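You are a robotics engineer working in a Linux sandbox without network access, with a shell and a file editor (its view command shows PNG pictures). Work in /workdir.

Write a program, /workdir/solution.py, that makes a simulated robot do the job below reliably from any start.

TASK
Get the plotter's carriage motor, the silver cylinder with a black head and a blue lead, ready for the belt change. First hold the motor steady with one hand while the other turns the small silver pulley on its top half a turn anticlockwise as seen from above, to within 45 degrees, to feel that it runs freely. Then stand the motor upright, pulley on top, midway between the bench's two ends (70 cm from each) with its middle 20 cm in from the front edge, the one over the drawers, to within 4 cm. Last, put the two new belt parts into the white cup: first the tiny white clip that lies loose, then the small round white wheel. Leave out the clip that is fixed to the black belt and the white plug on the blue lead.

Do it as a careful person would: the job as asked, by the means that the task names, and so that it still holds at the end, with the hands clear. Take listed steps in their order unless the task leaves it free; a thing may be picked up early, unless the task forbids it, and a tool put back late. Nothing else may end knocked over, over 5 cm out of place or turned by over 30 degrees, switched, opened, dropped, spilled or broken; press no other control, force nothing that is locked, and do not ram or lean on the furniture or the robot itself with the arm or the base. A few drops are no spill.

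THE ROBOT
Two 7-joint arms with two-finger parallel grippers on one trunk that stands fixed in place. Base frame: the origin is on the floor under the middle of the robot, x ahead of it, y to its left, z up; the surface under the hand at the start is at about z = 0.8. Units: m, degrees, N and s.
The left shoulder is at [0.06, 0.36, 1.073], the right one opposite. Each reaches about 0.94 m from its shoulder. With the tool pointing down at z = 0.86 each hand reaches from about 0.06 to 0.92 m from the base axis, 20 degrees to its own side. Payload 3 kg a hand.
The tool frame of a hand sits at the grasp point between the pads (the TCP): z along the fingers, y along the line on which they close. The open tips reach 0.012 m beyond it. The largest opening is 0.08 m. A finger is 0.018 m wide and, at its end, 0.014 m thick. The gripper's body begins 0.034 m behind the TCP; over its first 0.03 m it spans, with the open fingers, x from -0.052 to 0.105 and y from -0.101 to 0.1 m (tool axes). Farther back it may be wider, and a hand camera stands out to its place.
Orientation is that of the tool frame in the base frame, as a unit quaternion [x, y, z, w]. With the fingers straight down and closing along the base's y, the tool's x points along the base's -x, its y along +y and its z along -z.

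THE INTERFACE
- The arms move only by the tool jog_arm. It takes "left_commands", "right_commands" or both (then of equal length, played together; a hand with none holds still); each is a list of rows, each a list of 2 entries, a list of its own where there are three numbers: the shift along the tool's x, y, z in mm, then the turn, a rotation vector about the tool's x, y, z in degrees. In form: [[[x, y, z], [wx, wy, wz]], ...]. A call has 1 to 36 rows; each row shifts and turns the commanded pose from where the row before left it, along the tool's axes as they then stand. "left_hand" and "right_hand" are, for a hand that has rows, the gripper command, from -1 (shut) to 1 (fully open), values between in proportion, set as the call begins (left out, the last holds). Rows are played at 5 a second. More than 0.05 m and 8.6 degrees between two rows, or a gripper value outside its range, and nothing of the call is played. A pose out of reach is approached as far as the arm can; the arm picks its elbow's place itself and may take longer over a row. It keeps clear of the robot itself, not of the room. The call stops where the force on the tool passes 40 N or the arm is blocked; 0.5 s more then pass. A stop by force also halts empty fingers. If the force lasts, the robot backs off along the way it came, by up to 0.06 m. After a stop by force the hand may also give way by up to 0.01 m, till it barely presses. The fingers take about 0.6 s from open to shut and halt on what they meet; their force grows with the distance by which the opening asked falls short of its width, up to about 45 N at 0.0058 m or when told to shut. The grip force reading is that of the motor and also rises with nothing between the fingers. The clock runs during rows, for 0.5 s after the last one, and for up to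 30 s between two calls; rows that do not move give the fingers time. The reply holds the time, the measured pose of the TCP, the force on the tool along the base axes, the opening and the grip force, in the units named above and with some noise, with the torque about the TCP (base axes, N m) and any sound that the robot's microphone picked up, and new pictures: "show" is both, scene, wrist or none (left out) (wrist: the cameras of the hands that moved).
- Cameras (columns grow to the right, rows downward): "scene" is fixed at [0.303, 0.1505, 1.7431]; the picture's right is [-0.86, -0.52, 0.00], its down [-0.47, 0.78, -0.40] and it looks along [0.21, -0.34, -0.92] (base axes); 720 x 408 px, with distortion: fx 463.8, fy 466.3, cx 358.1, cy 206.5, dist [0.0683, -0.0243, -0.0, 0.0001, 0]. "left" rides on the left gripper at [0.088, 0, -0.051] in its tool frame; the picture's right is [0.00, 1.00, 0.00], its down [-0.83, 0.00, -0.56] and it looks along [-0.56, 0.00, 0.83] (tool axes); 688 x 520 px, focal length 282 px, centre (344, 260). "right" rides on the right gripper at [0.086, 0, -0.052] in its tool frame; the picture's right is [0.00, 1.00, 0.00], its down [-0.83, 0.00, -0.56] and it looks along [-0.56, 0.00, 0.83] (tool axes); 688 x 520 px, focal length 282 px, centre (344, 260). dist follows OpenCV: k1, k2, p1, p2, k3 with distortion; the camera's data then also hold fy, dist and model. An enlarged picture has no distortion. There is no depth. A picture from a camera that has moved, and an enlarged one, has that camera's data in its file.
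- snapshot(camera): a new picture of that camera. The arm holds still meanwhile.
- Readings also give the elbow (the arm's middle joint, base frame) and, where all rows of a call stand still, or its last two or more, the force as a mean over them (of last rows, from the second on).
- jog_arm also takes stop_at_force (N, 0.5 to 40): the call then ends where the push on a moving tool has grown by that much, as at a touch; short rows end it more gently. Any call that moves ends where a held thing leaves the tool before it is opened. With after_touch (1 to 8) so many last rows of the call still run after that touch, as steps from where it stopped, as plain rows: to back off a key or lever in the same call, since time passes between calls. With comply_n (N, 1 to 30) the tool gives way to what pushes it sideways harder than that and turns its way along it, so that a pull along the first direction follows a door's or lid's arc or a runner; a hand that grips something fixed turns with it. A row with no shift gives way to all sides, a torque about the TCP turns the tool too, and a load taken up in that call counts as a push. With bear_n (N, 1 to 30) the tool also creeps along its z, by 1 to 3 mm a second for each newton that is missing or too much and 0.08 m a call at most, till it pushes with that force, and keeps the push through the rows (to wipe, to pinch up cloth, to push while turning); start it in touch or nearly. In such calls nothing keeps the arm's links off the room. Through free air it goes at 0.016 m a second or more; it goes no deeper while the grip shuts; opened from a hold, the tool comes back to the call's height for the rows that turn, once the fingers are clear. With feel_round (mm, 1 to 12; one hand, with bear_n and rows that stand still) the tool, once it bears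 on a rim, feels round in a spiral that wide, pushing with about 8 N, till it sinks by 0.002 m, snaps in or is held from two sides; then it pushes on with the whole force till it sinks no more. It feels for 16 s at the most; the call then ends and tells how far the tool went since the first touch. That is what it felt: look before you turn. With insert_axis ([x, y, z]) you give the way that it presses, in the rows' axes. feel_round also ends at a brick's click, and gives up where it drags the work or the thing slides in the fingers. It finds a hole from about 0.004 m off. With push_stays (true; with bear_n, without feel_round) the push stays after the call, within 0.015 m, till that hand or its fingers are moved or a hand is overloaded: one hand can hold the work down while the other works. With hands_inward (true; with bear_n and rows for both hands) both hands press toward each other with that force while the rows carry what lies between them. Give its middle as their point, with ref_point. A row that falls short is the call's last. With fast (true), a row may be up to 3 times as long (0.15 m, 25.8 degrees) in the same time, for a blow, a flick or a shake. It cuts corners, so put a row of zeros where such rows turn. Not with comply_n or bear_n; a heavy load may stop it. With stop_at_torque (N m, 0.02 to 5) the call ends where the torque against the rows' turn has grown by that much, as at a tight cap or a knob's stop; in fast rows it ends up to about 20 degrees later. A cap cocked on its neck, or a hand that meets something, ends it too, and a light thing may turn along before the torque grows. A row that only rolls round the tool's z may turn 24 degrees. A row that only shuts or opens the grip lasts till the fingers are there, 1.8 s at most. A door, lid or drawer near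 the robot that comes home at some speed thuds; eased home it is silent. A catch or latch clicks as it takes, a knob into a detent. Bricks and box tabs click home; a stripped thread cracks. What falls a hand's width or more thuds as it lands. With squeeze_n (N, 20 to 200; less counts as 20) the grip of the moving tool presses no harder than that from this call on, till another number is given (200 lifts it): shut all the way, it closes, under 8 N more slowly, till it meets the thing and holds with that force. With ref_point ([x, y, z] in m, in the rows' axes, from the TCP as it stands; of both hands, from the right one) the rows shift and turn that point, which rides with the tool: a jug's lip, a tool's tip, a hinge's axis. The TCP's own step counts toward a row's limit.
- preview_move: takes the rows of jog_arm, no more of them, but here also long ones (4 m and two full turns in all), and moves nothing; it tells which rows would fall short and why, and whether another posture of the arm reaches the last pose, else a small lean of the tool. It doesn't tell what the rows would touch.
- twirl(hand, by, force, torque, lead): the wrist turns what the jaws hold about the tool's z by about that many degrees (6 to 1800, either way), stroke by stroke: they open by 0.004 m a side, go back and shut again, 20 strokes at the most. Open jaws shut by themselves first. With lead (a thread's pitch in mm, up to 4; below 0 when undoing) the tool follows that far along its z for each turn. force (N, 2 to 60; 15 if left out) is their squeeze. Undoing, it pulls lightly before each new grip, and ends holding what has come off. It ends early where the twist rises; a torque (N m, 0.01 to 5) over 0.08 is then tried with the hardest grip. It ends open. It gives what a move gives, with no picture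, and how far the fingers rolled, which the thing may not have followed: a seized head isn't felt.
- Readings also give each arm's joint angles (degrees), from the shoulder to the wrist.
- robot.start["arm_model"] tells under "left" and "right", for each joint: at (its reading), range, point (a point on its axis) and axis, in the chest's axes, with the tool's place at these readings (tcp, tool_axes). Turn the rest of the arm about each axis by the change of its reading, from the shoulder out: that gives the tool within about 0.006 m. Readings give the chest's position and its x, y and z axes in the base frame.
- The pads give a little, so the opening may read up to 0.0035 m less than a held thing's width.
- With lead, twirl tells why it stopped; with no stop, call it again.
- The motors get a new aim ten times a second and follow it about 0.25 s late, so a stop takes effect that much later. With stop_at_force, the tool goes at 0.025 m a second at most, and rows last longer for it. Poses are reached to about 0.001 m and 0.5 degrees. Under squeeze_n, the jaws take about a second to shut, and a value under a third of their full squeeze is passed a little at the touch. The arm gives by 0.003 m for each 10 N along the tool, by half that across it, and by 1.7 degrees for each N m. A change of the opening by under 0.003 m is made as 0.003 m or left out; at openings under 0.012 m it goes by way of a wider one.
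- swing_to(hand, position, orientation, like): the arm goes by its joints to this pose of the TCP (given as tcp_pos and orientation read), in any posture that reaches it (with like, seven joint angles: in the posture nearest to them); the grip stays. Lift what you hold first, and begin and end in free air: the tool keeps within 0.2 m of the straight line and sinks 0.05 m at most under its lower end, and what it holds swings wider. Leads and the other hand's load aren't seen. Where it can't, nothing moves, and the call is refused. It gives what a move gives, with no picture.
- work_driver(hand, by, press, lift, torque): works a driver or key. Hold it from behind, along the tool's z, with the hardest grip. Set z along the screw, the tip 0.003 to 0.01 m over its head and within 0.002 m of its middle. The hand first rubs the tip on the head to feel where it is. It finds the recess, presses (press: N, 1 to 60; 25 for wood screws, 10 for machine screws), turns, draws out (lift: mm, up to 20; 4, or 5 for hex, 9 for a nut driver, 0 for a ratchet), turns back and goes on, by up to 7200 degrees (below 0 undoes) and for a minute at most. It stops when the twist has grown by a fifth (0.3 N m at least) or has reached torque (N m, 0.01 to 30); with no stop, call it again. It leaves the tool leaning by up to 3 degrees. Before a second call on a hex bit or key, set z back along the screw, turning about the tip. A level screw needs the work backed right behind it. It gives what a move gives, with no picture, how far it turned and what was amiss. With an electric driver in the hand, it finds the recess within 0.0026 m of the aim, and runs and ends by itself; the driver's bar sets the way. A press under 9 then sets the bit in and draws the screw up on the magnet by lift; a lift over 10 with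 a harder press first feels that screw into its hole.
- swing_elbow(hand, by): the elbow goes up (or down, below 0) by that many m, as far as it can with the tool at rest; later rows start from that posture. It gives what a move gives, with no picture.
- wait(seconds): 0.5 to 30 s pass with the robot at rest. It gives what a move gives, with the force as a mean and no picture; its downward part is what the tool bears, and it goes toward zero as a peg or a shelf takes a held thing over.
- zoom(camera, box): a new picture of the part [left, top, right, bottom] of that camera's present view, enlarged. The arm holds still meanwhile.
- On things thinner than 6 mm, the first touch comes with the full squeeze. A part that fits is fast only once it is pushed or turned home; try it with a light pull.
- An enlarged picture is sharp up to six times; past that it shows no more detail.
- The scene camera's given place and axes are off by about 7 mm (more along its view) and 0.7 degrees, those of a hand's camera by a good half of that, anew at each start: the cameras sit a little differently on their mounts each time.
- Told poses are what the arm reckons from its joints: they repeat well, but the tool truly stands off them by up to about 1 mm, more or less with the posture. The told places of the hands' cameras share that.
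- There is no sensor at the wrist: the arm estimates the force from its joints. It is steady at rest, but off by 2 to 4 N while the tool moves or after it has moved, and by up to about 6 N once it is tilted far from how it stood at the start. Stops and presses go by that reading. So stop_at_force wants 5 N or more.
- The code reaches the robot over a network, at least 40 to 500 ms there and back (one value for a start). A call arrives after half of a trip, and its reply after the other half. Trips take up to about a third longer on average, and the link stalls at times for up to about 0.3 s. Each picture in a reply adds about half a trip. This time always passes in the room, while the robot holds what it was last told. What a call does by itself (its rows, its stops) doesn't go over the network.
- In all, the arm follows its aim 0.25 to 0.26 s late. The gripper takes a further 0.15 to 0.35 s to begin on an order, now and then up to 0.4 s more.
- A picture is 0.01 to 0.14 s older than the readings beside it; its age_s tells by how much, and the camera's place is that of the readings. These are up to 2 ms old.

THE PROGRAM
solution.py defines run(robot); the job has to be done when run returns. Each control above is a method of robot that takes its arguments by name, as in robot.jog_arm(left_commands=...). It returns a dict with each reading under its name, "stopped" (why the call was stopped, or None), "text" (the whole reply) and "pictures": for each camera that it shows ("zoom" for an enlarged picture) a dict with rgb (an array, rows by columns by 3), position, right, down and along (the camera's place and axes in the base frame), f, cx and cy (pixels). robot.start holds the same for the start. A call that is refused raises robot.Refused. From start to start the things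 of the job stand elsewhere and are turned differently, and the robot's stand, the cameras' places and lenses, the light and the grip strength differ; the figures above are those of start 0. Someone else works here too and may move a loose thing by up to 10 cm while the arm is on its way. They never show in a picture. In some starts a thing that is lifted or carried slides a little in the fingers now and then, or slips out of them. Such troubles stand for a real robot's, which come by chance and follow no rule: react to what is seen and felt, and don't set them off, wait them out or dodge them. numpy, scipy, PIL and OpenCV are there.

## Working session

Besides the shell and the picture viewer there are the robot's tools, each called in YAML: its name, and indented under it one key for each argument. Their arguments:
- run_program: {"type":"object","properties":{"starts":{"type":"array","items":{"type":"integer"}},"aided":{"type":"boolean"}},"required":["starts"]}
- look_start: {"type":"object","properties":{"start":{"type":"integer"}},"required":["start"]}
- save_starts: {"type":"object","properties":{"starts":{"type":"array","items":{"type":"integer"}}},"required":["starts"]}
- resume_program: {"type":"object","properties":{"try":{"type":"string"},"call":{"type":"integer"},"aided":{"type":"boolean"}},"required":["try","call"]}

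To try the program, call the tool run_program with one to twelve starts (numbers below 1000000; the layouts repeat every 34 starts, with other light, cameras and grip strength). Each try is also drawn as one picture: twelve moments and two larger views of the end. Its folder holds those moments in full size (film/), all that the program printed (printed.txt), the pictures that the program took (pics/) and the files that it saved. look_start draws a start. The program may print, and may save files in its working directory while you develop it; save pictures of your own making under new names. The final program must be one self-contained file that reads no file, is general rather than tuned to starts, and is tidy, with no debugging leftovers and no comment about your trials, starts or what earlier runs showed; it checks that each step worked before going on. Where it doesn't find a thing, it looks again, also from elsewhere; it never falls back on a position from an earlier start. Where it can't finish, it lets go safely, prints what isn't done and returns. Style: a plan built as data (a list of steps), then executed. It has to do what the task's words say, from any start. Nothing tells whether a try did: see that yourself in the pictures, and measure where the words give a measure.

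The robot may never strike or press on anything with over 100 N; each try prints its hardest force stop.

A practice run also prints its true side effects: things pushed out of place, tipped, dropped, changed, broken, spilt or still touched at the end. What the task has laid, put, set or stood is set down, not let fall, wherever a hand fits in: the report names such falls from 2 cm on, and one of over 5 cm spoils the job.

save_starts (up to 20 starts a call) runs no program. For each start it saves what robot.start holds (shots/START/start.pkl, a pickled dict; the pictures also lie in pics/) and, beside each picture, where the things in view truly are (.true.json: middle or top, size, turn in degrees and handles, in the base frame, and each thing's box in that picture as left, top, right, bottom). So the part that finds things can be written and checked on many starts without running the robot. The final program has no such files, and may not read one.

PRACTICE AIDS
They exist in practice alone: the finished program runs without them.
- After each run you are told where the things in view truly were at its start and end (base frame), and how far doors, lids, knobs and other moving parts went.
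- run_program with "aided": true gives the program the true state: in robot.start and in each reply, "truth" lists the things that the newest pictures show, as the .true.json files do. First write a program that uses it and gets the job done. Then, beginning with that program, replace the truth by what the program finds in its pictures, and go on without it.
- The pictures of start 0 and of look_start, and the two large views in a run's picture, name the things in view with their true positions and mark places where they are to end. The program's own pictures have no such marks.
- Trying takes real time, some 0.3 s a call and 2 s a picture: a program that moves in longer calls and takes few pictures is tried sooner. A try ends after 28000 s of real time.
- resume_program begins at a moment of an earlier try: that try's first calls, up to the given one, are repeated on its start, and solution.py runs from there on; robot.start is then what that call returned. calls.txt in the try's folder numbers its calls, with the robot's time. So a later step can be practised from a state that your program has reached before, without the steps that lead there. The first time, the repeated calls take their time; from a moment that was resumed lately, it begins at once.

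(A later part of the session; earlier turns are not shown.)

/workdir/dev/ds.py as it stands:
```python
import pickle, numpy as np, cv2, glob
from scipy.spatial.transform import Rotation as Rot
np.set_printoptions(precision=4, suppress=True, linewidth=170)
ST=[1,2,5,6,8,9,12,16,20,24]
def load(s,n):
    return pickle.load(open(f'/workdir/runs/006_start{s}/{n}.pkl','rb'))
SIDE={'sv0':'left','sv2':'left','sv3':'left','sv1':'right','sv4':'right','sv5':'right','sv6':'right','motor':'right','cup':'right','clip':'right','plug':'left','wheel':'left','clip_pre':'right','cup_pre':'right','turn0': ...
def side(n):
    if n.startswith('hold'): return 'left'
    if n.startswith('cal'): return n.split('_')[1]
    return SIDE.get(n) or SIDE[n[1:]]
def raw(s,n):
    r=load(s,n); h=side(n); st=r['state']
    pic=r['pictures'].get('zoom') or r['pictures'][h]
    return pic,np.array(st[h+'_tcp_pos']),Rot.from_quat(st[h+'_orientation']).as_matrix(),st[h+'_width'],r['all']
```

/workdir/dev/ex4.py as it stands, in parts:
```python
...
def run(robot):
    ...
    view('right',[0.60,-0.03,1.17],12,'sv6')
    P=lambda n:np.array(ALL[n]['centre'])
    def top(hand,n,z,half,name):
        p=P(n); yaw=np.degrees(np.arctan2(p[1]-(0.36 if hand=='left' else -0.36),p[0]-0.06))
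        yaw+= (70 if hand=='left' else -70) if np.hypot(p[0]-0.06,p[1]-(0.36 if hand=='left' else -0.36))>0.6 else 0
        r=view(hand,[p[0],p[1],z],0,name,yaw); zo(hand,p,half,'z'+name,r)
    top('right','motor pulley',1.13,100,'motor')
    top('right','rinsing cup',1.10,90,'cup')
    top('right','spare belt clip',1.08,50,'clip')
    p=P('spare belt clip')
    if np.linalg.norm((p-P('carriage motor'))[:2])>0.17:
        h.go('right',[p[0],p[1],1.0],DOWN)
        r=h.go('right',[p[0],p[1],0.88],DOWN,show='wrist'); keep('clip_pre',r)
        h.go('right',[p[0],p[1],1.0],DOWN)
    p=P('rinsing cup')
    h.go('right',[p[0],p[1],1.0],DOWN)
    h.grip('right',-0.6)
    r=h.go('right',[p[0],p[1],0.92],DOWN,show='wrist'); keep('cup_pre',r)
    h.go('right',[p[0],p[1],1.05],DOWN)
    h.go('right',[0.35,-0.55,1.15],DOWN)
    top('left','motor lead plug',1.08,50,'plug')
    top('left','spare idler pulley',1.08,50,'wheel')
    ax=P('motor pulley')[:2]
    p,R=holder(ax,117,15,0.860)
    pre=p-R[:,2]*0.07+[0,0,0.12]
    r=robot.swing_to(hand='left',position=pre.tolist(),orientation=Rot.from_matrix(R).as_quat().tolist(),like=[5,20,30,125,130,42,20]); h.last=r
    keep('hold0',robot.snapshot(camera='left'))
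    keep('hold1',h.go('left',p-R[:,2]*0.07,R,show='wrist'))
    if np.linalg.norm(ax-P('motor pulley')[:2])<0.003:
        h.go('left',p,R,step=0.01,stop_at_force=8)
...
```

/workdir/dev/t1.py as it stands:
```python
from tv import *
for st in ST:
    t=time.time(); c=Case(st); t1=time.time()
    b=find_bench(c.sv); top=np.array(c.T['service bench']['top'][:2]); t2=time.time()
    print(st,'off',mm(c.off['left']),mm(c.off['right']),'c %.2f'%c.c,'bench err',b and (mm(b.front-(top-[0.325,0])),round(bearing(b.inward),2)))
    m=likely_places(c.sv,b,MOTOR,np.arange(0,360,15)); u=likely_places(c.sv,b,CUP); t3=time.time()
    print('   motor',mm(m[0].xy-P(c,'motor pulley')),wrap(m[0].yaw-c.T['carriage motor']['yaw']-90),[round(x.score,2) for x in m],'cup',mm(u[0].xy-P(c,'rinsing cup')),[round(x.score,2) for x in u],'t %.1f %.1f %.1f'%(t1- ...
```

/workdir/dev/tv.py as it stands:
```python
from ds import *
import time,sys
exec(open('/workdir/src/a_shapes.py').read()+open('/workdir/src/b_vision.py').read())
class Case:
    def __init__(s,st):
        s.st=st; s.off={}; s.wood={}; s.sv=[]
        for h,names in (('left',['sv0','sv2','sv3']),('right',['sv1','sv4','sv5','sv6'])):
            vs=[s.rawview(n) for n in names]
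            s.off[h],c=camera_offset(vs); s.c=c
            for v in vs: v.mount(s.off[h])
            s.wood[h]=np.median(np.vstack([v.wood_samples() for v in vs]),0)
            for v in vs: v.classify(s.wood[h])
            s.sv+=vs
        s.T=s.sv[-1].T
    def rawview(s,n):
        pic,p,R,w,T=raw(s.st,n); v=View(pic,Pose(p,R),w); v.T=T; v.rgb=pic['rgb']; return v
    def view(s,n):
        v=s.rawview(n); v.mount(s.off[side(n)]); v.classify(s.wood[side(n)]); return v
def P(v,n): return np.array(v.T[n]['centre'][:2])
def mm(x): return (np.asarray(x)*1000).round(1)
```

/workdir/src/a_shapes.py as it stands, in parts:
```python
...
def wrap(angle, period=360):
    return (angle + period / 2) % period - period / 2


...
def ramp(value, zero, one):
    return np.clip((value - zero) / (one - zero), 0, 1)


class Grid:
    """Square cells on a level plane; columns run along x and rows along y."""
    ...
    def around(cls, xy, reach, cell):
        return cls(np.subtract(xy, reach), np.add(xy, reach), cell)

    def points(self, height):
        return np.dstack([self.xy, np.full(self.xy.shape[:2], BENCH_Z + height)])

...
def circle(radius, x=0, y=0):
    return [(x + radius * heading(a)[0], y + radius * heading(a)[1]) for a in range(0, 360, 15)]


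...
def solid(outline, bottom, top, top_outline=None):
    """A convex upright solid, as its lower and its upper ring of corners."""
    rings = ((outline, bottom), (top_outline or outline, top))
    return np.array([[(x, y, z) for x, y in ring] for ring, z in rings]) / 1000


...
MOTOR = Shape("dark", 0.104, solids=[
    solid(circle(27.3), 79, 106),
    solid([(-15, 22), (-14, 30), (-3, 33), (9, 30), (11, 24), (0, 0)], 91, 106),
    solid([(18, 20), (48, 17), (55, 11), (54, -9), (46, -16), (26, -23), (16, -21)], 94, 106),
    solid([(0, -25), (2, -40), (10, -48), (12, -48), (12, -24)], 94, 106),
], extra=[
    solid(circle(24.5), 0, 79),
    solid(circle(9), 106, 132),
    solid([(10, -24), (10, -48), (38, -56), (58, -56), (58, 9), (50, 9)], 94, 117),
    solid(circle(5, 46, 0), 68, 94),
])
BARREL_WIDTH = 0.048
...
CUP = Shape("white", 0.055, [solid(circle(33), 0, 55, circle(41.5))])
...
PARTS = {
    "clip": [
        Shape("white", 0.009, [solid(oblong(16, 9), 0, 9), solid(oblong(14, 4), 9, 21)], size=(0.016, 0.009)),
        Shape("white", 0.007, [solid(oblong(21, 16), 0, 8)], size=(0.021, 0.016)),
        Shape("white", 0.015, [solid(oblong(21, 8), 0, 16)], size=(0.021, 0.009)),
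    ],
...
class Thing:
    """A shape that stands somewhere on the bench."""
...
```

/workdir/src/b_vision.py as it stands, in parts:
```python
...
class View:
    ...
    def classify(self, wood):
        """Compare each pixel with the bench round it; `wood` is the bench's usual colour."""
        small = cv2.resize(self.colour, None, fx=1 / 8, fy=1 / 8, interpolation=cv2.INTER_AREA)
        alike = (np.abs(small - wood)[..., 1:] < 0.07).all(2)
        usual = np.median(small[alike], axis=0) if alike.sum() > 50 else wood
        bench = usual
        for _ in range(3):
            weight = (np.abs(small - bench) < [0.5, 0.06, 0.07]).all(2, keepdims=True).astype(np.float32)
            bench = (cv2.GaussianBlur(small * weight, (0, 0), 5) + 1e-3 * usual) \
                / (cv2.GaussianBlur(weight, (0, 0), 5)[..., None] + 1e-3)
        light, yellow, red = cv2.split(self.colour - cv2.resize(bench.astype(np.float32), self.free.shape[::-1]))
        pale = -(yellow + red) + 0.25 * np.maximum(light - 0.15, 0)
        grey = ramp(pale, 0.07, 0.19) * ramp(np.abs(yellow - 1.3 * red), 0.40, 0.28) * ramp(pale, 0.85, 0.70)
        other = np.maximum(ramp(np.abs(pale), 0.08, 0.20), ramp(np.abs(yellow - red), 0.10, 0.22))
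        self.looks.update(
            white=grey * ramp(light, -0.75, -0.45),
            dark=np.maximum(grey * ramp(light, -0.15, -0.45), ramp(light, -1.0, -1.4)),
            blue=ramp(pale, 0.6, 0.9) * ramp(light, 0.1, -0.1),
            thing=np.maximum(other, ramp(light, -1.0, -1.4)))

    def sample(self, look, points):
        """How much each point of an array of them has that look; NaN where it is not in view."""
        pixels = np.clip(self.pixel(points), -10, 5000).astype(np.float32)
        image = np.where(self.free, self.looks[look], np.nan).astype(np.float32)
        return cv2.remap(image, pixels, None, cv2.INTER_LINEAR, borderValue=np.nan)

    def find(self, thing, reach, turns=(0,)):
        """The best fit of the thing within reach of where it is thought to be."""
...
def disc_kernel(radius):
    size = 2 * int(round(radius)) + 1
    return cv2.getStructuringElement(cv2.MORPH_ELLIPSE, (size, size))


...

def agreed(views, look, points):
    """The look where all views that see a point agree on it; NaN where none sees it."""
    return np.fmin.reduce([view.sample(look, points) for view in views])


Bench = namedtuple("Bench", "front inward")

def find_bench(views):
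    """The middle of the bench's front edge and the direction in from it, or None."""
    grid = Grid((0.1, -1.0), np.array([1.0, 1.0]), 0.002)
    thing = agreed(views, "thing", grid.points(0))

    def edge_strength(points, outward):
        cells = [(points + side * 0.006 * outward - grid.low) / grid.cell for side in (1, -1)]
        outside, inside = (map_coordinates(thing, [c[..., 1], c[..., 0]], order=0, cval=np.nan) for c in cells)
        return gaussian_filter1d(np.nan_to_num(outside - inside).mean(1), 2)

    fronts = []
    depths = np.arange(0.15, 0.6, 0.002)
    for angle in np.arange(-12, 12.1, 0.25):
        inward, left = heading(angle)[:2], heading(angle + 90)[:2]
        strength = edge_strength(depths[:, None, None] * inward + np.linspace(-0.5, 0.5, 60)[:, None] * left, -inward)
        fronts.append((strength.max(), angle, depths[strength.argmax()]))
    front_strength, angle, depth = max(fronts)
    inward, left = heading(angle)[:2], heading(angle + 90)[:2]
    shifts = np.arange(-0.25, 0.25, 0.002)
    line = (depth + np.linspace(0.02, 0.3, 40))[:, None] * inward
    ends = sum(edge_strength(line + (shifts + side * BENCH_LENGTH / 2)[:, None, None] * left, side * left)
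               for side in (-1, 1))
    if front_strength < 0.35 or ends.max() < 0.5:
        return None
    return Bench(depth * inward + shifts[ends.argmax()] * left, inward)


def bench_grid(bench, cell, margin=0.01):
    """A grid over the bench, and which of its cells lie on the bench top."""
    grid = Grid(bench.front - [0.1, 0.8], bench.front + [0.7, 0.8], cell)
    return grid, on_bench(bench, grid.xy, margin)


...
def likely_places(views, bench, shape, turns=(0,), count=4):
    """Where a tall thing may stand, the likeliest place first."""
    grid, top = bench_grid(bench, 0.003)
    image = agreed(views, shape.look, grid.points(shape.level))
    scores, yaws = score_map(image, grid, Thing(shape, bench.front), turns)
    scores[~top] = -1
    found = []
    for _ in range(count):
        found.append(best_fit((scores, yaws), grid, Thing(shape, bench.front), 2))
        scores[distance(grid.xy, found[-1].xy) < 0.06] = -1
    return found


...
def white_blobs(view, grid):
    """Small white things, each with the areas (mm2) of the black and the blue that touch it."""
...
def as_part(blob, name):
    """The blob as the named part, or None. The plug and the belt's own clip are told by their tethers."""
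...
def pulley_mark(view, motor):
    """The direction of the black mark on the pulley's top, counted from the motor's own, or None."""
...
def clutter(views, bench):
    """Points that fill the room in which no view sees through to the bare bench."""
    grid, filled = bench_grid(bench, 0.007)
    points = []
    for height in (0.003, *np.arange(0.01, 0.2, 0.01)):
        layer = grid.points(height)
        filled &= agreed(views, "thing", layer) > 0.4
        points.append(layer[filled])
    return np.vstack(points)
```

View /workdir/dev/m.png

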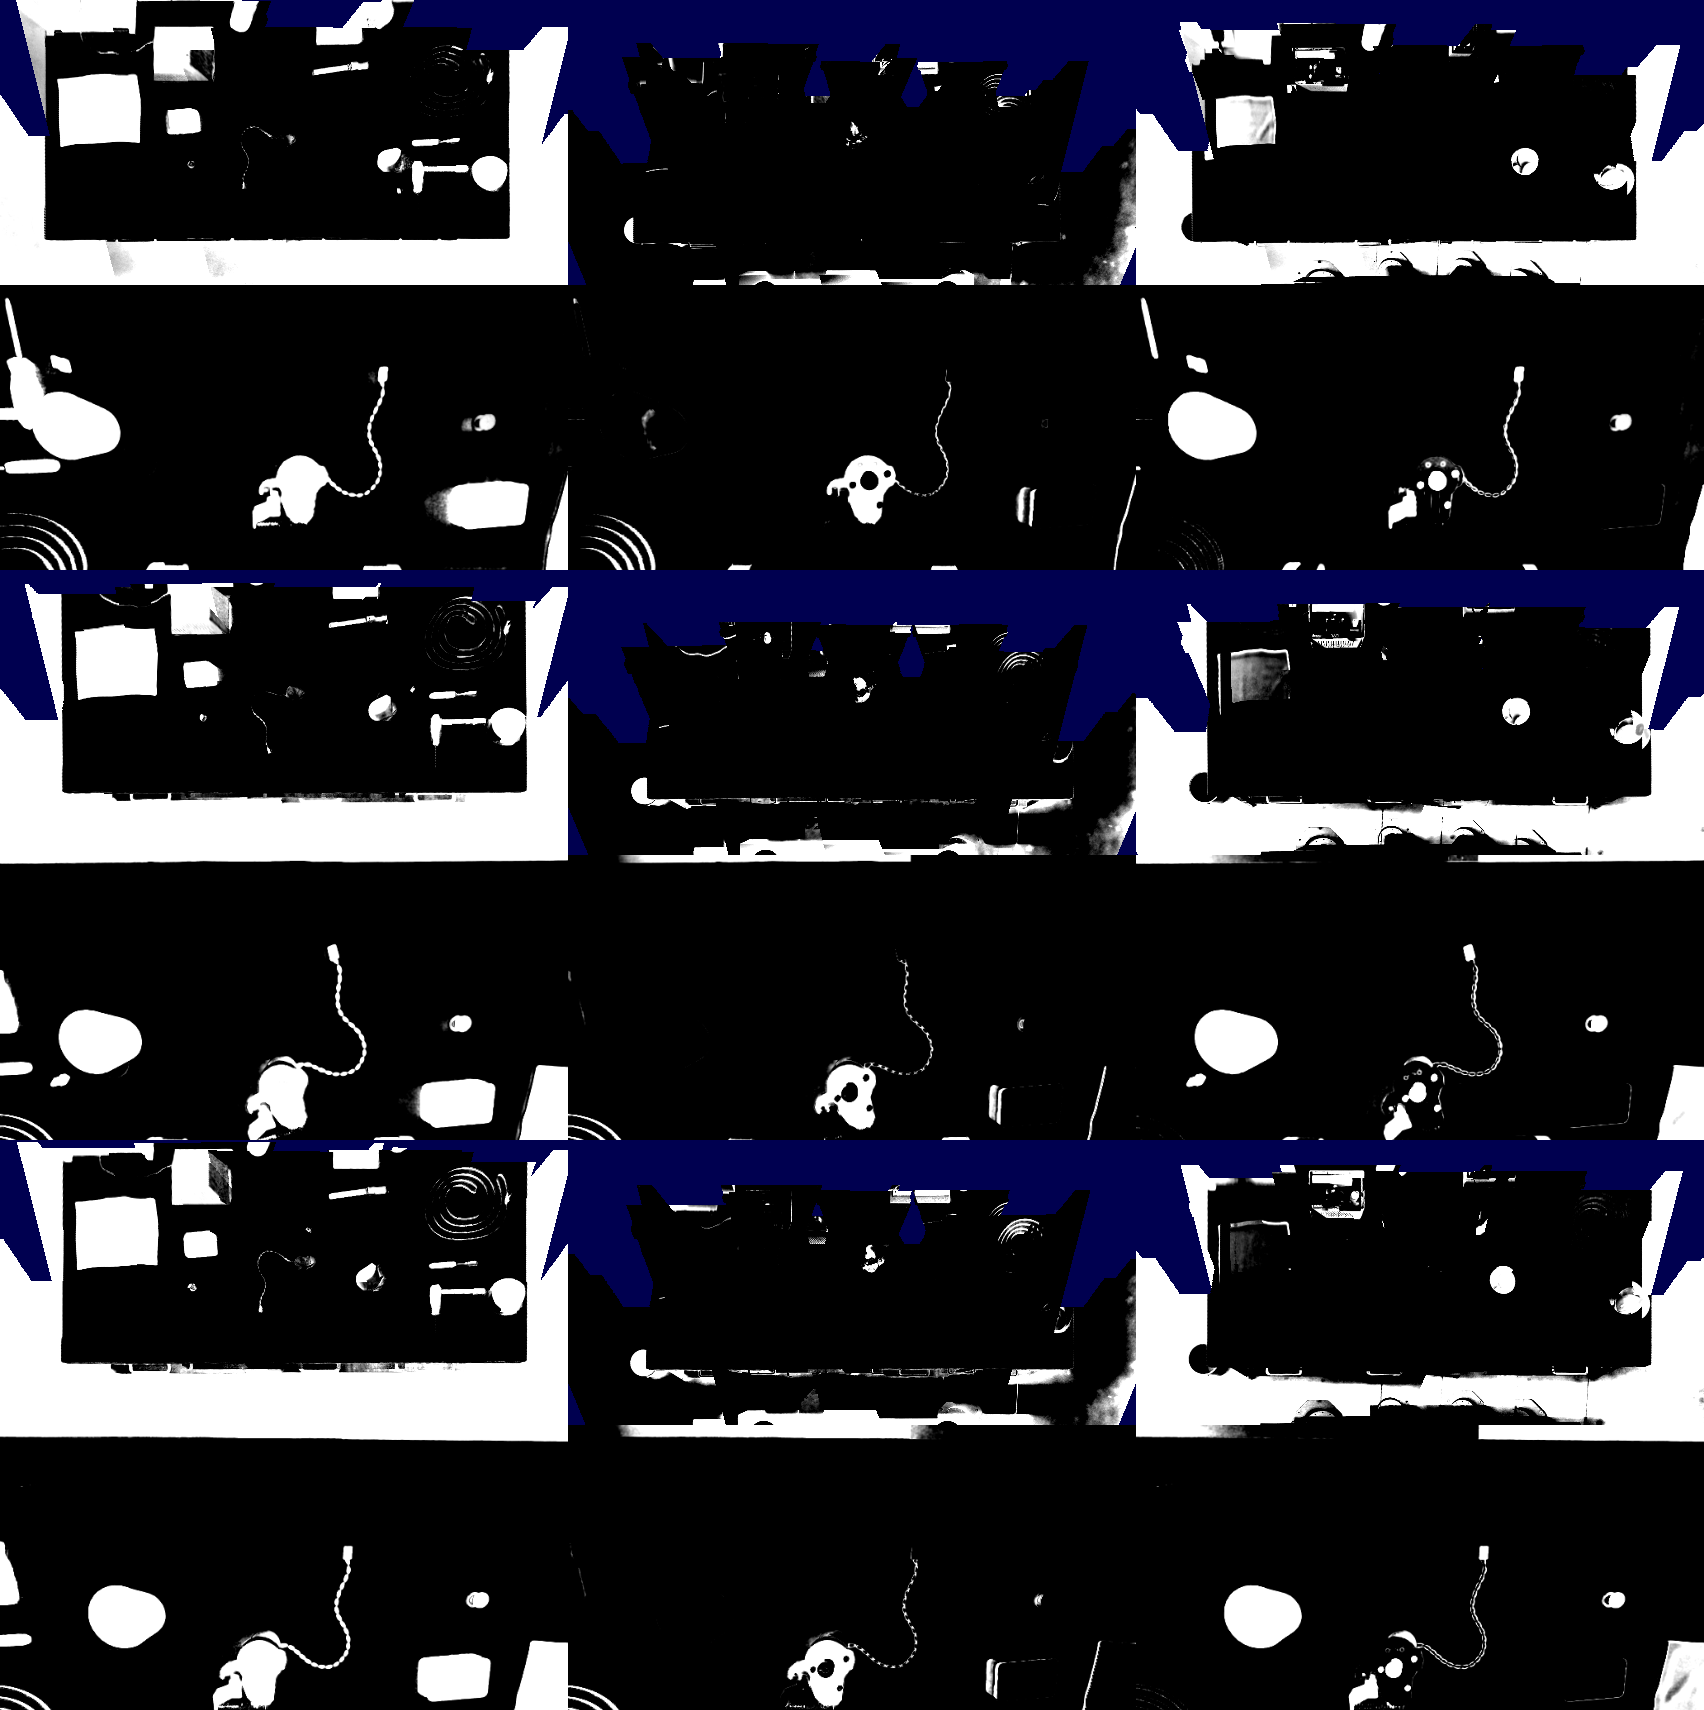

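```bash
cd /workdir/src; python3 - <<'E'
s=open('b_vision.py').read()
s=s.replace('''def agreed(views, look, points):
    """The look where all views that see a point agree on it; NaN where none sees it."""
    return np.fmin.reduce([view.sample(look, points) for view in views])


''','''def samples(views, look, points):
    return np.array([view.sample(look, points) for view in views])


''')
s=s.replace('''thing = agreed(views, "thing", grid.points(0))''','''thing = np.fmax.reduce(samples(views, "thing", grid.points(0)))''')
s=s.replace('''    grid, top = bench_grid(bench, 0.003)
    image = agreed(views, shape.look, grid.points(shape.level))
''','''    grid, top = bench_grid(bench, 0.003, margin=0.05)
    seen = samples(views, shape.look, grid.points(shape.level))
    image = np.nansum(seen, axis=0) / (np.isfinite(seen).sum(0) + 1)
''')
s=s.replace('''filled &= agreed(views, "thing", layer) > 0.4''','''filled &= np.fmin.reduce(samples(views, "near thing", layer)) > 0.4''')
s=s.replace('''            thing=np.maximum(other, ramp(light, -1.0, -1.4)))
''','''            thing=np.maximum(other, ramp(light, -1.0, -1.4)))
        self.looks["near thing"] = cv2.dilate(self.looks["thing"], disc_kernel(2))
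''')
open('b_vision.py','w').write(s)
E
cd ../dev; python3 t1.py | sed 's/off.*bench/bench/'; cat > t3.py <<'E'
from tv import *
for st in ST:
    c=Case(st); print('---',st)
    def fit(n,shape,name,yawoff,turns,reach=0.03,d=(0.008,-0.006)):
        try: v=c.view(n)
        except FileNotFoundError: return ''
        yaw=v.T['carriage motor' if shape is MOTOR else name]['yaw']+yawoff
        t=v.find(Thing(shape,P(v,name)+d,yaw+(7 if len(turns)>1 else 0)),reach,turns)
        fit.t=t; fit.v=v
        return f"{n} {mm(t.xy-P(v,name))} {wrap(t.yaw-yaw):.0f} s{t.score:.2f} | "
    s=''
    for n in ('motor','zmotor','hold0','hold1','hold2','turn0'):
        s+=fit(n,MOTOR,'motor pulley',90,np.arange(-30,31,6))
        if n=='zmotor': s+=f'mark {pulley_mark(fit.v,fit.t)} | '
    print(s); s=''
    for n in ('cup','cup_pre','sv5'): s+=fit(n,CUP,'rinsing cup',0,(0,))
    s+=fit('clip_pre',PARTS['clip'][0],'spare belt clip',90,(0,))
    s+=fit('sv3',PARTS['wheel'][0],'spare idler pulley',90,(0,))
    print(s); s=''
    for n,name in (('zclip','spare belt clip'),('zwheel','spare idler pulley'),('zplug','motor lead plug')):
        v=c.view(n); B=white_blobs(v,Grid.around(P(v,name),0.04,0.00025))
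        for b in B:
            a=[as_part(b,k) for k in PARTS]
            s+=f"{n} {mm(b.xy-P(v,name))} {wrap(b.yaw-v.T[name]['yaw']-90,180):.0f} {b.length*1000:.1f}x{b.breadth*1000:.1f} d{b.dark:.0f} b{b.blue:.0f} c{b.crowded:.2f} {[x and round(float(x.score),2) for x in a]} | "
    print(s)
E
python3 t3.py
```

```text
1 bench err (array([-5.,  0.]), np.float64(0.0))
   motor [27.  6.] -165.0 [0.43, 0.29, 0.29, 0.26] cup [-2.  3.] [0.46, 0.23, 0.2, 0.2] t 2.5 0.3 0.9
2 bench err (array([-1., -2.]), np.float64(0.0))
   motor [28.  7.] -165.0 [0.39, 0.32, 0.3, 0.29] cup [-1.  0.] [0.57, 0.25, 0.22, 0.2] t 2.5 0.3 0.9
5 bench err (array([-3., -6.]), np.float64(0.0))
   motor [26.  3.] -135.0 [0.38, 0.31, 0.26, 0.23] cup [2. 0.] [0.51, 0.22, 0.2, 0.18] t 2.3 0.3 0.9
6 bench err (array([-4.9, -2.5]), np.float64(0.25))
   motor [27.1  6.5] -165.0 [0.4, 0.29, 0.25, 0.24] cup [1.1 0.5] [0.57, 0.28, 0.23, 0.19] t 2.0 0.3 0.9
8 bench err (array([-3.,  2.]), np.float64(0.0))
   motor [ 237. -199.] 119.0 [0.33, 0.33, 0.32, 0.3] cup [-2. -2.] [0.51, 0.22, 0.21, 0.2] t 2.1 0.3 0.9
9 bench err (array([-3.,  0.]), np.float64(0.0))
   motor [26.  3.] -120.0 [0.41, 0.29, 0.25, 0.23] cup [ 0. -1.] [0.61, 0.27, 0.22, 0.21] t 2.1 0.3 0.9
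12 bench err (array([-5.1, -0.5]), np.float64(0.25))
   motor [29.9  2.5] -165.0 [0.38, 0.27, 0.25, 0.25] cup [-0.1  0.5] [0.52, 0.26, 0.23, 0.2] t 2.1 0.3 0.9
16 bench err (array([-1., -4.]), np.float64(0.0))
   motor [0. 4.] 6.0 [0.46, 0.26, 0.24, 0.24] cup [1. 3.] [0.54, 0.25, 0.24, 0.24] t 2.1 0.3 0.9
20 bench err (array([-1., -4.]), np.float64(0.0))
   motor [-3.  0.] -3.0 [0.37, 0.23, 0.22, 0.19] cup [-1.  0.] [0.54, 0.21, 0.19, 0.18] t 2.2 0.3 0.9
24 bench err (array([-2.9, -2.5]), np.float64(0.25))
   motor [29.1  3.5] -165.0 [0.39, 0.29, 0.28, 0.25] cup [ 2.1 -1.5] [0.44, 0.24, 0.23, 0.18] t 2.1 0.3 0.9
--- 1
motor [-1.  3.] -0 s0.79 | zmotor [-1.  3.] -0 s0.79 | mark 274.5 | hold0 [ 2. -2.] -0 s0.79 | hold1 [-1.  2.] -0 s0.83 | hold2 [1. 1.] -4 s0.48 | turn0 [0. 3.] -0 s0.65 | 
cup [-1.  4.] 0 s0.88 | cup_pre [1. 1.] 0 s0.87 | sv5 [0. 5.] 0 s0.85 | sv3 [ 0. -1.] 0 s0.82 | 
zclip [-0.5  2.1] -0 16.2x9.5 d0 b0 c0.00 [0.93, None] | zwheel [-0.2 -0.1] -76 23.4x23.1 d0 b0 c0.00 [None, 0.85] | zplug [ 0.3 -0.8] 0 18.6x12.1 d8 b4 c0.04 [None, None] | 
--- 2
motor [-1. -0.] -0 s0.72 | zmotor [-1. -0.] -0 s0.68 | mark 277.5 | hold0 [ 0. -0.] 1 s0.79 | hold1 [-2.  4.] 2 s0.82 | hold2 [1. 2.] -2 s0.52 | turn0 [0. 1.] -0 s0.50 | 
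cup [-1. -1.] 0 s0.93 | cup_pre [0. 0.] 0 s0.73 | sv5 [ 0. -1.] 0 s0.91 | sv3 [-1.5 -0.5] 0 s0.80 | 
zwheel [-1.5 -0.4] -69 23.7x23.6 d0 b0 c0.00 [None, 0.93] | zplug [-1.9  0.4] 0 18.4x12.4 d9 b8 c0.04 [None, None] | 
--- 5
motor [0. 1.] -0 s0.77 | zmotor [0. 1.] -0 s0.79 | mark 271.5 | hold0 [-1. -3.] 1 s0.80 | hold1 [-3.  2.] -0 s0.80 | hold2 [ 0. -0.] -4 s0.40 | turn0 [1. 2.] -0 s0.61 | 
cup [1. 2.] 0 s0.82 | cup_pre [1. 0.] 0 s0.87 | sv5 [1. 0.] 0 s0.77 | sv3 [-1.5  0. ] 0 s0.77 | 
zclip [1.2 1.1] -0 16.4x9.5 d0 b0 c0.00 [0.91, None] | zwheel [-0.6 -0.5] -32 23.7x23.5 d14 b11 c0.08 [None, 0.84] | zplug [-0.5 -0.3] 0 18.6x12.1 d9 b4 c0.04 [None, None] | 
--- 6
motor [ 0. -0.] -0 s0.66 | zmotor [ 0. -0.] -0 s0.58 | mark 271.5 | hold0 [ 2. -1.] 1 s0.79 | hold1 [0. 4.] -0 s0.84 | hold2 [2. 1.] -0 s0.49 | turn0 [-1. -0.] -0 s0.47 | 
cup [0. 1.] 0 s0.93 | cup_pre [1. 0.] 0 s0.75 | sv5 [2. 1.] 0 s0.91 | clip_pre [ 0.5 -0. ] 0 s0.40 | sv3 [-2.   0.5] 0 s0.89 | 
zclip [-0.2  0.5] 0 15.8x9.2 d2 b0 c0.01 [0.95, None] | zwheel [-2.   0.9] -14 23.4x23.1 d0 b0 c0.00 [None, 0.85] | zplug [-1.9  1.8] 0 18.4x12.1 d9 b6 c0.04 [None, None] | 
--- 8
motor [-3. -0.] 1 s0.79 | zmotor [-3.  1.] -0 s0.81 | mark 274.5 | hold0 [ 0. -1.] 1 s0.80 | hold1 [1. 2.] 1 s0.79 | hold2 [ 3. -0.] -2 s0.47 | turn0 [-2.  3.] -0 s0.63 | 
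cup [-2. -1.] 0 s0.91 | cup_pre [-1.  0.] 0 s0.84 | sv5 [-1. -1.] 0 s0.87 | clip_pre [-1.5  0. ] 0 s0.71 | sv3 [3. 3.] 0 s0.85 | 
zclip [-1.3 -1. ] 0 16.2x9.4 d0 b0 c0.01 [0.93, None] | zwheel [0.9 0.9] 31 23.4x23.4 d0 b0 c0.00 [None, 0.87] | zplug [1.3 1.1] 1 18.7x12.3 d9 b4 c0.05 [None, None] | 
--- 9
motor [-1.  2.] -0 s0.62 | zmotor [-2.  2.] -0 s0.54 | mark 278.5 | hold0 [-1. -0.] -0 s0.80 | hold1 [-2.  2.] 1 s0.82 | hold2 [ 0. -3.] 1 s0.58 | turn0 [-1.  4.] -0 s0.43 | 
cup [ 0. -1.] 0 s0.91 | cup_pre [0. 0.] 0 s0.74 | sv5 [ 0. -1.] 0 s0.90 | clip_pre [0.5 0.5] 0 s0.32 | sv3 [2. 0.] 0 s0.79 | 
zclip [-0.8  0. ] 1 16.0x9.3 d6 b0 c0.02 [None, None] | zwheel [-36.4  15.8] 13 12.1x7.4 d11 b7 c0.12 [None, None] | zwheel [ 0.1 -1.2] -14 23.8x23.7 d26 b32 c0.12 [None, 0.83] | zplug [ 0.4 -0.8] 0 18.4x12.1 d10 b8 c0.04 [None, None] | 
--- 12
motor [1. 1.] -0 s0.80 | zmotor [0. 1.] -0 s0.81 | mark 279.5 | hold0 [0. 1.] 1 s0.78 | hold1 [-1.  5.] -0 s0.80 | hold2 [2. 3.] -4 s0.41 | turn0 [2. 1.] -0 s0.63 | 
cup [-1.  0.] 0 s0.85 | cup_pre [0. 0.] 0 s0.80 | sv5 [1. 0.] 0 s0.81 | clip_pre [2.  0.5] 0 s0.83 | sv3 [ 0.  -1.5] 0 s0.89 | 
zclip [-0.6 -0.5] -0 16.2x9.4 d2 b0 c0.06 [0.87, None] | zwheel [-0.6  0.4] 19 23.4x23.4 d0 b0 c0.00 [None, 0.87] | zplug [-0.4 -1. ] 0 18.4x12.1 d7 b3 c0.04 [None, None] | 
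--- 16
motor [1. 1.] -0 s0.80 | zmotor [1. 1.] 1 s0.76 | mark 269.0 | hold0 [ 1. -1.] -0 s0.73 | hold1 [-2.  2.] 2 s0.72 | hold2 [-1. -1.] 2 s0.43 | turn0 [0. 2.] -0 s0.56 | 
cup [1. 1.] 0 s0.94 | cup_pre [0. 1.] 0 s0.78 | sv5 [5. 1.] 0 s0.59 | clip_pre [1.5 0.5] 0 s0.57 | sv3 [ 2. -1.] 0 s0.89 | 
zclip [0.9 1.7] 0 16.1x9.3 d0 b0 c0.00 [0.95, None] | zwheel [ 0.4 -0.3] -61 23.6x23.4 d0 b0 c0.00 [None, 0.9] | zplug [0.5 0.2] 1 18.6x12.5 d8 b10 c0.04 [None, None] | 
--- 20
motor [-2. -1.] 1 s0.70 | zmotor [-3. -1.] 1 s0.63 | mark 279.0 | hold0 [ 1. -1.] 1 s0.81 | hold1 [ 3. -1.] 13 s0.83 | hold2 [3. 1.] -4 s0.49 | turn0 [-2.  2.] -0 s0.52 | 
cup [-1. -1.] 0 s0.89 | cup_pre [ 0. -1.] 0 s0.75 | sv5 [-1. -1.] 0 s0.85 | clip_pre [ 0.  -0.5] 0 s0.59 | sv3 [ 1.5 -2. ] 0 s0.90 | 
zclip [-2.9  1. ] 0 16.3x9.4 d0 b0 c0.00 [0.93, None] | zwheel [ 0.4 -0.5] 66 23.4x23.1 d0 b0 c0.00 [None, 0.85] | zplug [0.9 0.4] 0 18.6x12.3 d11 b7 c0.04 [None, None] | 
--- 24
motor [-1. -1.] -0 s0.79 | zmotor [-1. -1.] -0 s0.77 | mark 273.5 | hold0 [ 3. -0.] 1 s0.78 | hold1 [1. 2.] 1 s0.82 | hold2 [3. 3.] -4 s0.38 | turn0 [-2. -0.] -0 s0.62 | 
cup [-2.  0.] 0 s0.89 | cup_pre [2. 0.] 0 s0.85 | sv5 [ 2. -1.] 0 s0.83 | sv3 [-0.5 -4. ] 0 s0.62 | 
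zclip [1.  0.2] -0 16.2x9.4 d0 b0 c0.00 [0.93, None] | zwheel [-0.8  0.9] 65 23.9x23.6 d11 b13 c0.08 [None, 0.87] | zplug [-1.2  0.3] 0 18.6x12.6 d8 b4 c0.04 [None, None] | 
```

```bash
cd /workdir/src; grep -h MOVED ../runs/006_start*/printed.txt; python3 - <<'E'
s=open('b_vision.py').read()
s=s.replace('''        self.looks.update(
            white=grey * ramp(light, -0.75, -0.45),
            dark=np.maximum(grey * ramp(light, -0.15, -0.45), ramp(light, -1.0, -1.4)),
            blue=ramp(pale, 0.6, 0.9) * ramp(light, 0.1, -0.1),
            thing=np.maximum(other, ramp(light, -1.0, -1.4)))
        self.looks["near thing"] = cv2.dilate(self.looks["thing"], disc_kernel(2))
''','''        black = ramp(light, -1.1, -1.5)
        thing = np.maximum(other, black)
        self.looks.update({
            "thing": thing,
            "near thing": cv2.dilate(thing, disc_kernel(2)),
            "white": grey * ramp(light, -0.75, -0.45),
            "dark": np.maximum(grey * (0.6 + 0.4 * ramp(light, 0, -0.35)), black),
            "blue": ramp(pale, 0.5, 0.8) * ramp(light, 0.1, -0.1),
        })
''')
open('b_vision.py','w').write(s)
s=open('a_shapes.py').read()
s=s.replace('''    solid([(0, -25), (2, -40), (10, -48), (12, -48), (12, -24)], 94, 106),
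], extra=[
    solid(circle(24.5), 0, 79),
    solid(circle(9), 106, 132),
    solid([(10, -24), (10, -48), (38, -56), (58, -56), (58, 9), (50, 9)], 94, 117),
''','''    solid([(0, -25), (2, -40), (10, -48), (12, -48), (12, -24)], 94, 106),
    solid([(23, -26), (45, -24), (57, -56), (37, -56)], 100, 108),
], extra=[
    solid(circle(24.5), 0, 79),
    solid(circle(9), 106, 132),
    solid([(10, -24), (10, -48), (38, -56), (58, -56), (58, 9), (50, 9)], 94, 117),
''')
open('a_shapes.py','w').write(s)
E
cd ../dev; python3 t1.py | grep motor; python3 t3.py | grep zmotor
```

```text
MOVED cover screw [0.539, -0.578, 0.807] [0.52, -0.603, 0.807] -130.0 -135.0 2.2
MOVED cover screw [0.52, -0.603, 0.807] [0.539, -0.578, 0.807] -135.0 -130.0 4.2
MOVED cover screw [0.539, -0.578, 0.807] [0.52, -0.603, 0.807] -130.0 -135.0 35.3
MOVED cover screw [0.52, -0.603, 0.807] [0.54, -0.619, 0.807] -135.0 100.0 35.3
MOVED cover screw [0.54, -0.619, 0.807] [0.539, -0.578, 0.807] 100.0 -130.0 None
MOVED cover screw [0.539, -0.578, 0.807] [0.52, -0.603, 0.807] -130.0 -135.0 None
MOVED cover screw [0.52, -0.603, 0.807] [0.54, -0.619, 0.807] -135.0 100.0 None
MOVED cover screw [0.489, -0.578, 0.807] [0.47, -0.603, 0.807] -130.0 -135.0 4.5
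MOVED cover screw [0.47, -0.603, 0.807] [0.49, -0.619, 0.807] -135.0 100.0 4.5
MOVED cover screw [0.49, -0.619, 0.807] [0.489, -0.578, 0.807] 100.0 -130.0 42.9
MOVED rinsing cup [0.418, -0.208, 0.828] [0.447, -0.201, 0.828] -148.0 -149.0 46.9
MOVED rinsing cup [0.447, -0.201, 0.828] [0.474, -0.194, 0.828] -149.0 -150.0 53.1
MOVED cover screw [0.589, -0.628, 0.807] [0.57, -0.653, 0.807] -130.0 -135.0 53.9
MOVED cover screw [0.589, -0.628, 0.807] [0.57, -0.653, 0.807] -130.0 -135.0 2.8
MOVED cover screw [0.57, -0.653, 0.807] [0.59, -0.669, 0.807] -135.0 100.0 2.8
MOVED cover screw [0.59, -0.669, 0.807] [0.589, -0.628, 0.807] 100.0 -130.0 33.8
MOVED cover screw [0.589, -0.628, 0.807] [0.59, -0.669, 0.807] -130.0 100.0 45.8
MOVED cover screw [0.59, -0.669, 0.807] [0.589, -0.628, 0.807] 100.0 -130.0 None
MOVED cover screw [0.589, -0.628, 0.807] [0.59, -0.669, 0.807] -130.0 100.0 None
MOVED tension spring [0.739, -0.036, 0.912] [0.739, -0.04, 0.912] -72.0 -75.0 85.0
MOVED cover screw [0.539, -0.628, 0.807] [0.52, -0.653, 0.807] -130.0 -135.0 4.3
MOVED cover screw [0.52, -0.653, 0.807] [0.539, -0.628, 0.807] -135.0 -130.0 7.6
MOVED cover screw [0.539, -0.628, 0.807] [0.52, -0.653, 0.807] -130.0 -135.0 51.7
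MOVED cover screw [0.539, -0.628, 0.807] [0.52, -0.653, 0.807] -130.0 -135.0 5.1
MOVED cover screw [0.539, -0.628, 0.807] [0.52, -0.653, 0.807] -130.0 -135.0 4.8
MOVED cover screw [0.52, -0.653, 0.807] [0.539, -0.628, 0.807] -135.0 -130.0 36.0
MOVED cover screw [0.539, -0.628, 0.807] [0.52, -0.653, 0.807] -130.0 -135.0 37.5
MOVED cover screw [0.52, -0.653, 0.807] [0.54, -0.669, 0.807] -135.0 100.0 37.5
MOVED cover screw [0.54, -0.669, 0.807] [0.539, -0.628, 0.807] 100.0 -130.0 None
MOVED cover screw [0.539, -0.628, 0.807] [0.52, -0.653, 0.807] -130.0 -135.0 None
MOVED cover screw [0.52, -0.653, 0.807] [0.54, -0.669, 0.807] -135.0 100.0 None
MOVED cover screw [0.54, -0.669, 0.807] [0.539, -0.628, 0.807] 100.0 -130.0 40.5
MOVED cover screw [0.539, -0.628, 0.807] [0.54, -0.669, 0.807] -130.0 100.0 40.5
MOVED cover screw [0.54, -0.669, 0.807] [0.539, -0.628, 0.807] 100.0 -130.0 46.0
MOVED cover screw [0.539, -0.628, 0.807] [0.52, -0.653, 0.807] -130.0 -135.0 4.2
MOVED cover screw [0.52, -0.653, 0.807] [0.539, -0.628, 0.807] -135.0 -130.0 33.7
MOVED cover screw [0.539, -0.628, 0.807] [0.52, -0.653, 0.807] -130.0 -135.0 56.1
MOVED cover screw [0.489, -0.628, 0.807] [0.47, -0.653, 0.807] -130.0 -135.0 4.3
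MOVED cover screw [0.47, -0.653, 0.807] [0.49, -0.669, 0.807] -135.0 100.0 4.3
MOVED cover screw [0.49, -0.669, 0.807] [0.489, -0.628, 0.807] 100.0 -130.0 37.8
MOVED cover screw [0.489, -0.628, 0.807] [0.47, -0.653, 0.807] -130.0 -135.0 37.8
MOVED cover screw [0.47, -0.653, 0.807] [0.489, -0.628, 0.807] -135.0 -130.0 None
MOVED cover screw [0.489, -0.628, 0.807] [0.47, -0.653, 0.807] -130.0 -135.0 None
   motor [-3.  6.] 0.0 [0.42, 0.31, 0.27, 0.24] cup [-2.  3.] [0.46, 0.23, 0.2, 0.2] t 10.5 0.3 0.9
   motor [-2.  1.] 0.0 [0.41, 0.31, 0.26, 0.26] cup [-1.  0.] [0.57, 0.25, 0.22, 0.2] t 10.8 0.7 1.6
   motor [-1.  2.] 0.0 [0.4, 0.24, 0.23, 0.23] cup [2. 2.] [0.5, 0.22, 0.2, 0.18] t 5.0 0.5 1.1
   motor [0.1 0.5] 0.0 [0.42, 0.24, 0.24, 0.24] cup [1.1 0.5] [0.57, 0.28, 0.23, 0.19] t 3.4 0.5 1.1
   motor [-3. -1.] -1.0 [0.36, 0.34, 0.3, 0.29] cup [-2. -2.] [0.51, 0.22, 0.21, 0.2] t 3.0 0.3 1.0
   motor [-1.  0.] 0.0 [0.43, 0.26, 0.25, 0.24] cup [ 0. -1.] [0.61, 0.27, 0.22, 0.21] t 2.6 0.3 0.9
   motor [-0.1 -0.5] 0.0 [0.4, 0.28, 0.23, 0.23] cup [-0.1  0.5] [0.52, 0.26, 0.23, 0.2] t 3.0 0.4 0.9
   motor [0. 4.] 6.0 [0.52, 0.36, 0.25, 0.23] cup [1. 3.] [0.54, 0.25, 0.24, 0.24] t 3.6 0.5 1.3
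   motor [-3.  0.] -3.0 [0.39, 0.27, 0.24, 0.2] cup [-1.  0.] [0.54, 0.21, 0.19, 0.18] t 3.3 0.4 1.0
   motor [-0.9  0.5] 0.0 [0.4, 0.26, 0.21, 0.21] cup [ 2.1 -1.5] [0.44, 0.24, 0.23, 0.18] t 3.5 0.6 0.9
motor [-1.  4.] -0 s0.82 | zmotor [-1.  3.] -0 s0.81 | mark 274.5 | hold0 [ 1. -2.] 1 s0.82 | hold1 [-1.  1.] -0 s0.84 | hold2 [1. 1.] -4 s0.57 | turn0 [-0.  3.] -0 s0.56 | 
motor [-1. -0.] -0 s0.83 | zmotor [-1. -0.] -0 s0.80 | mark 277.5 | hold0 [0. 2.] -0 s0.79 | hold1 [-1.  3.] 1 s0.80 | hold2 [1. 1.] -0 s0.56 | turn0 [0. 1.] -0 s0.49 | 
motor [0. 2.] -0 s0.81 | zmotor [-1.  2.] -0 s0.80 | mark 280.5 | hold0 [-2. -1.] -0 s0.83 | hold1 [-5.  2.] 1 s0.65 | hold2 [ 0. -5.] 4 s0.48 | turn0 [1. 2.] -0 s0.54 | 
motor [0. 1.] -0 s0.81 | zmotor [ 0. -0.] -0 s0.77 | mark 271.5 | hold0 [ 2. -0.] -0 s0.83 | hold1 [-1.  4.] -0 s0.83 | hold2 [ 2. -0.] -0 s0.57 | turn0 [-1. -0.] -0 s0.49 | 
motor [-2.  1.] -0 s0.82 | zmotor [-3.  1.] -0 s0.84 | mark 274.5 | hold0 [-0. -0.] -0 s0.83 | hold1 [0. 3.] -0 s0.81 | hold2 [ 1. -2.] 2 s0.56 | turn0 [-2.  2.] -0 s0.53 | 
motor [-1.  2.] -0 s0.80 | zmotor [-2.  2.] -0 s0.77 | mark 278.5 | hold0 [-1. -1.] -0 s0.81 | hold1 [-3.  6.] -4 s0.80 | hold2 [ 0. -2.] -0 s0.58 | turn0 [-1.  4.] -0 s0.46 | 
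motor [0. 1.] -0 s0.83 | zmotor [0. 1.] -0 s0.82 | mark 279.5 | hold0 [-1.  2.] -0 s0.81 | hold1 [-2.  5.] -0 s0.81 | hold2 [2. 1.] -0 s0.50 | turn0 [2. 1.] -0 s0.52 | 
motor [2. 2.] -0 s0.83 | zmotor [2. 2.] -0 s0.83 | mark 275.5 | hold0 [ 0. -0.] 2 s0.76 | hold1 [-1.  2.] 2 s0.74 | hold2 [ 0. -1.] 1 s0.52 | turn0 [1. 2.] -2 s0.51 | 
motor [-3. -0.] -0 s0.81 | zmotor [-3. -0.] -0 s0.80 | mark 276.5 | hold0 [ 1. -0.] -0 s0.84 | hold1 [1. 4.] -0 s0.84 | hold2 [ 2. -2.] 1 s0.56 | turn0 [-3.  2.] 1 s0.51 | 
motor [-1. -1.] -0 s0.82 | zmotor [-1. -1.] -0 s0.80 | mark 273.5 | hold0 [ 3. -0.] 1 s0.81 | hold1 [0. 3.] 1 s0.84 | hold2 [-1. -1.] 2 s0.48 | turn0 [-2. -0.] -0 s0.54 | 
```

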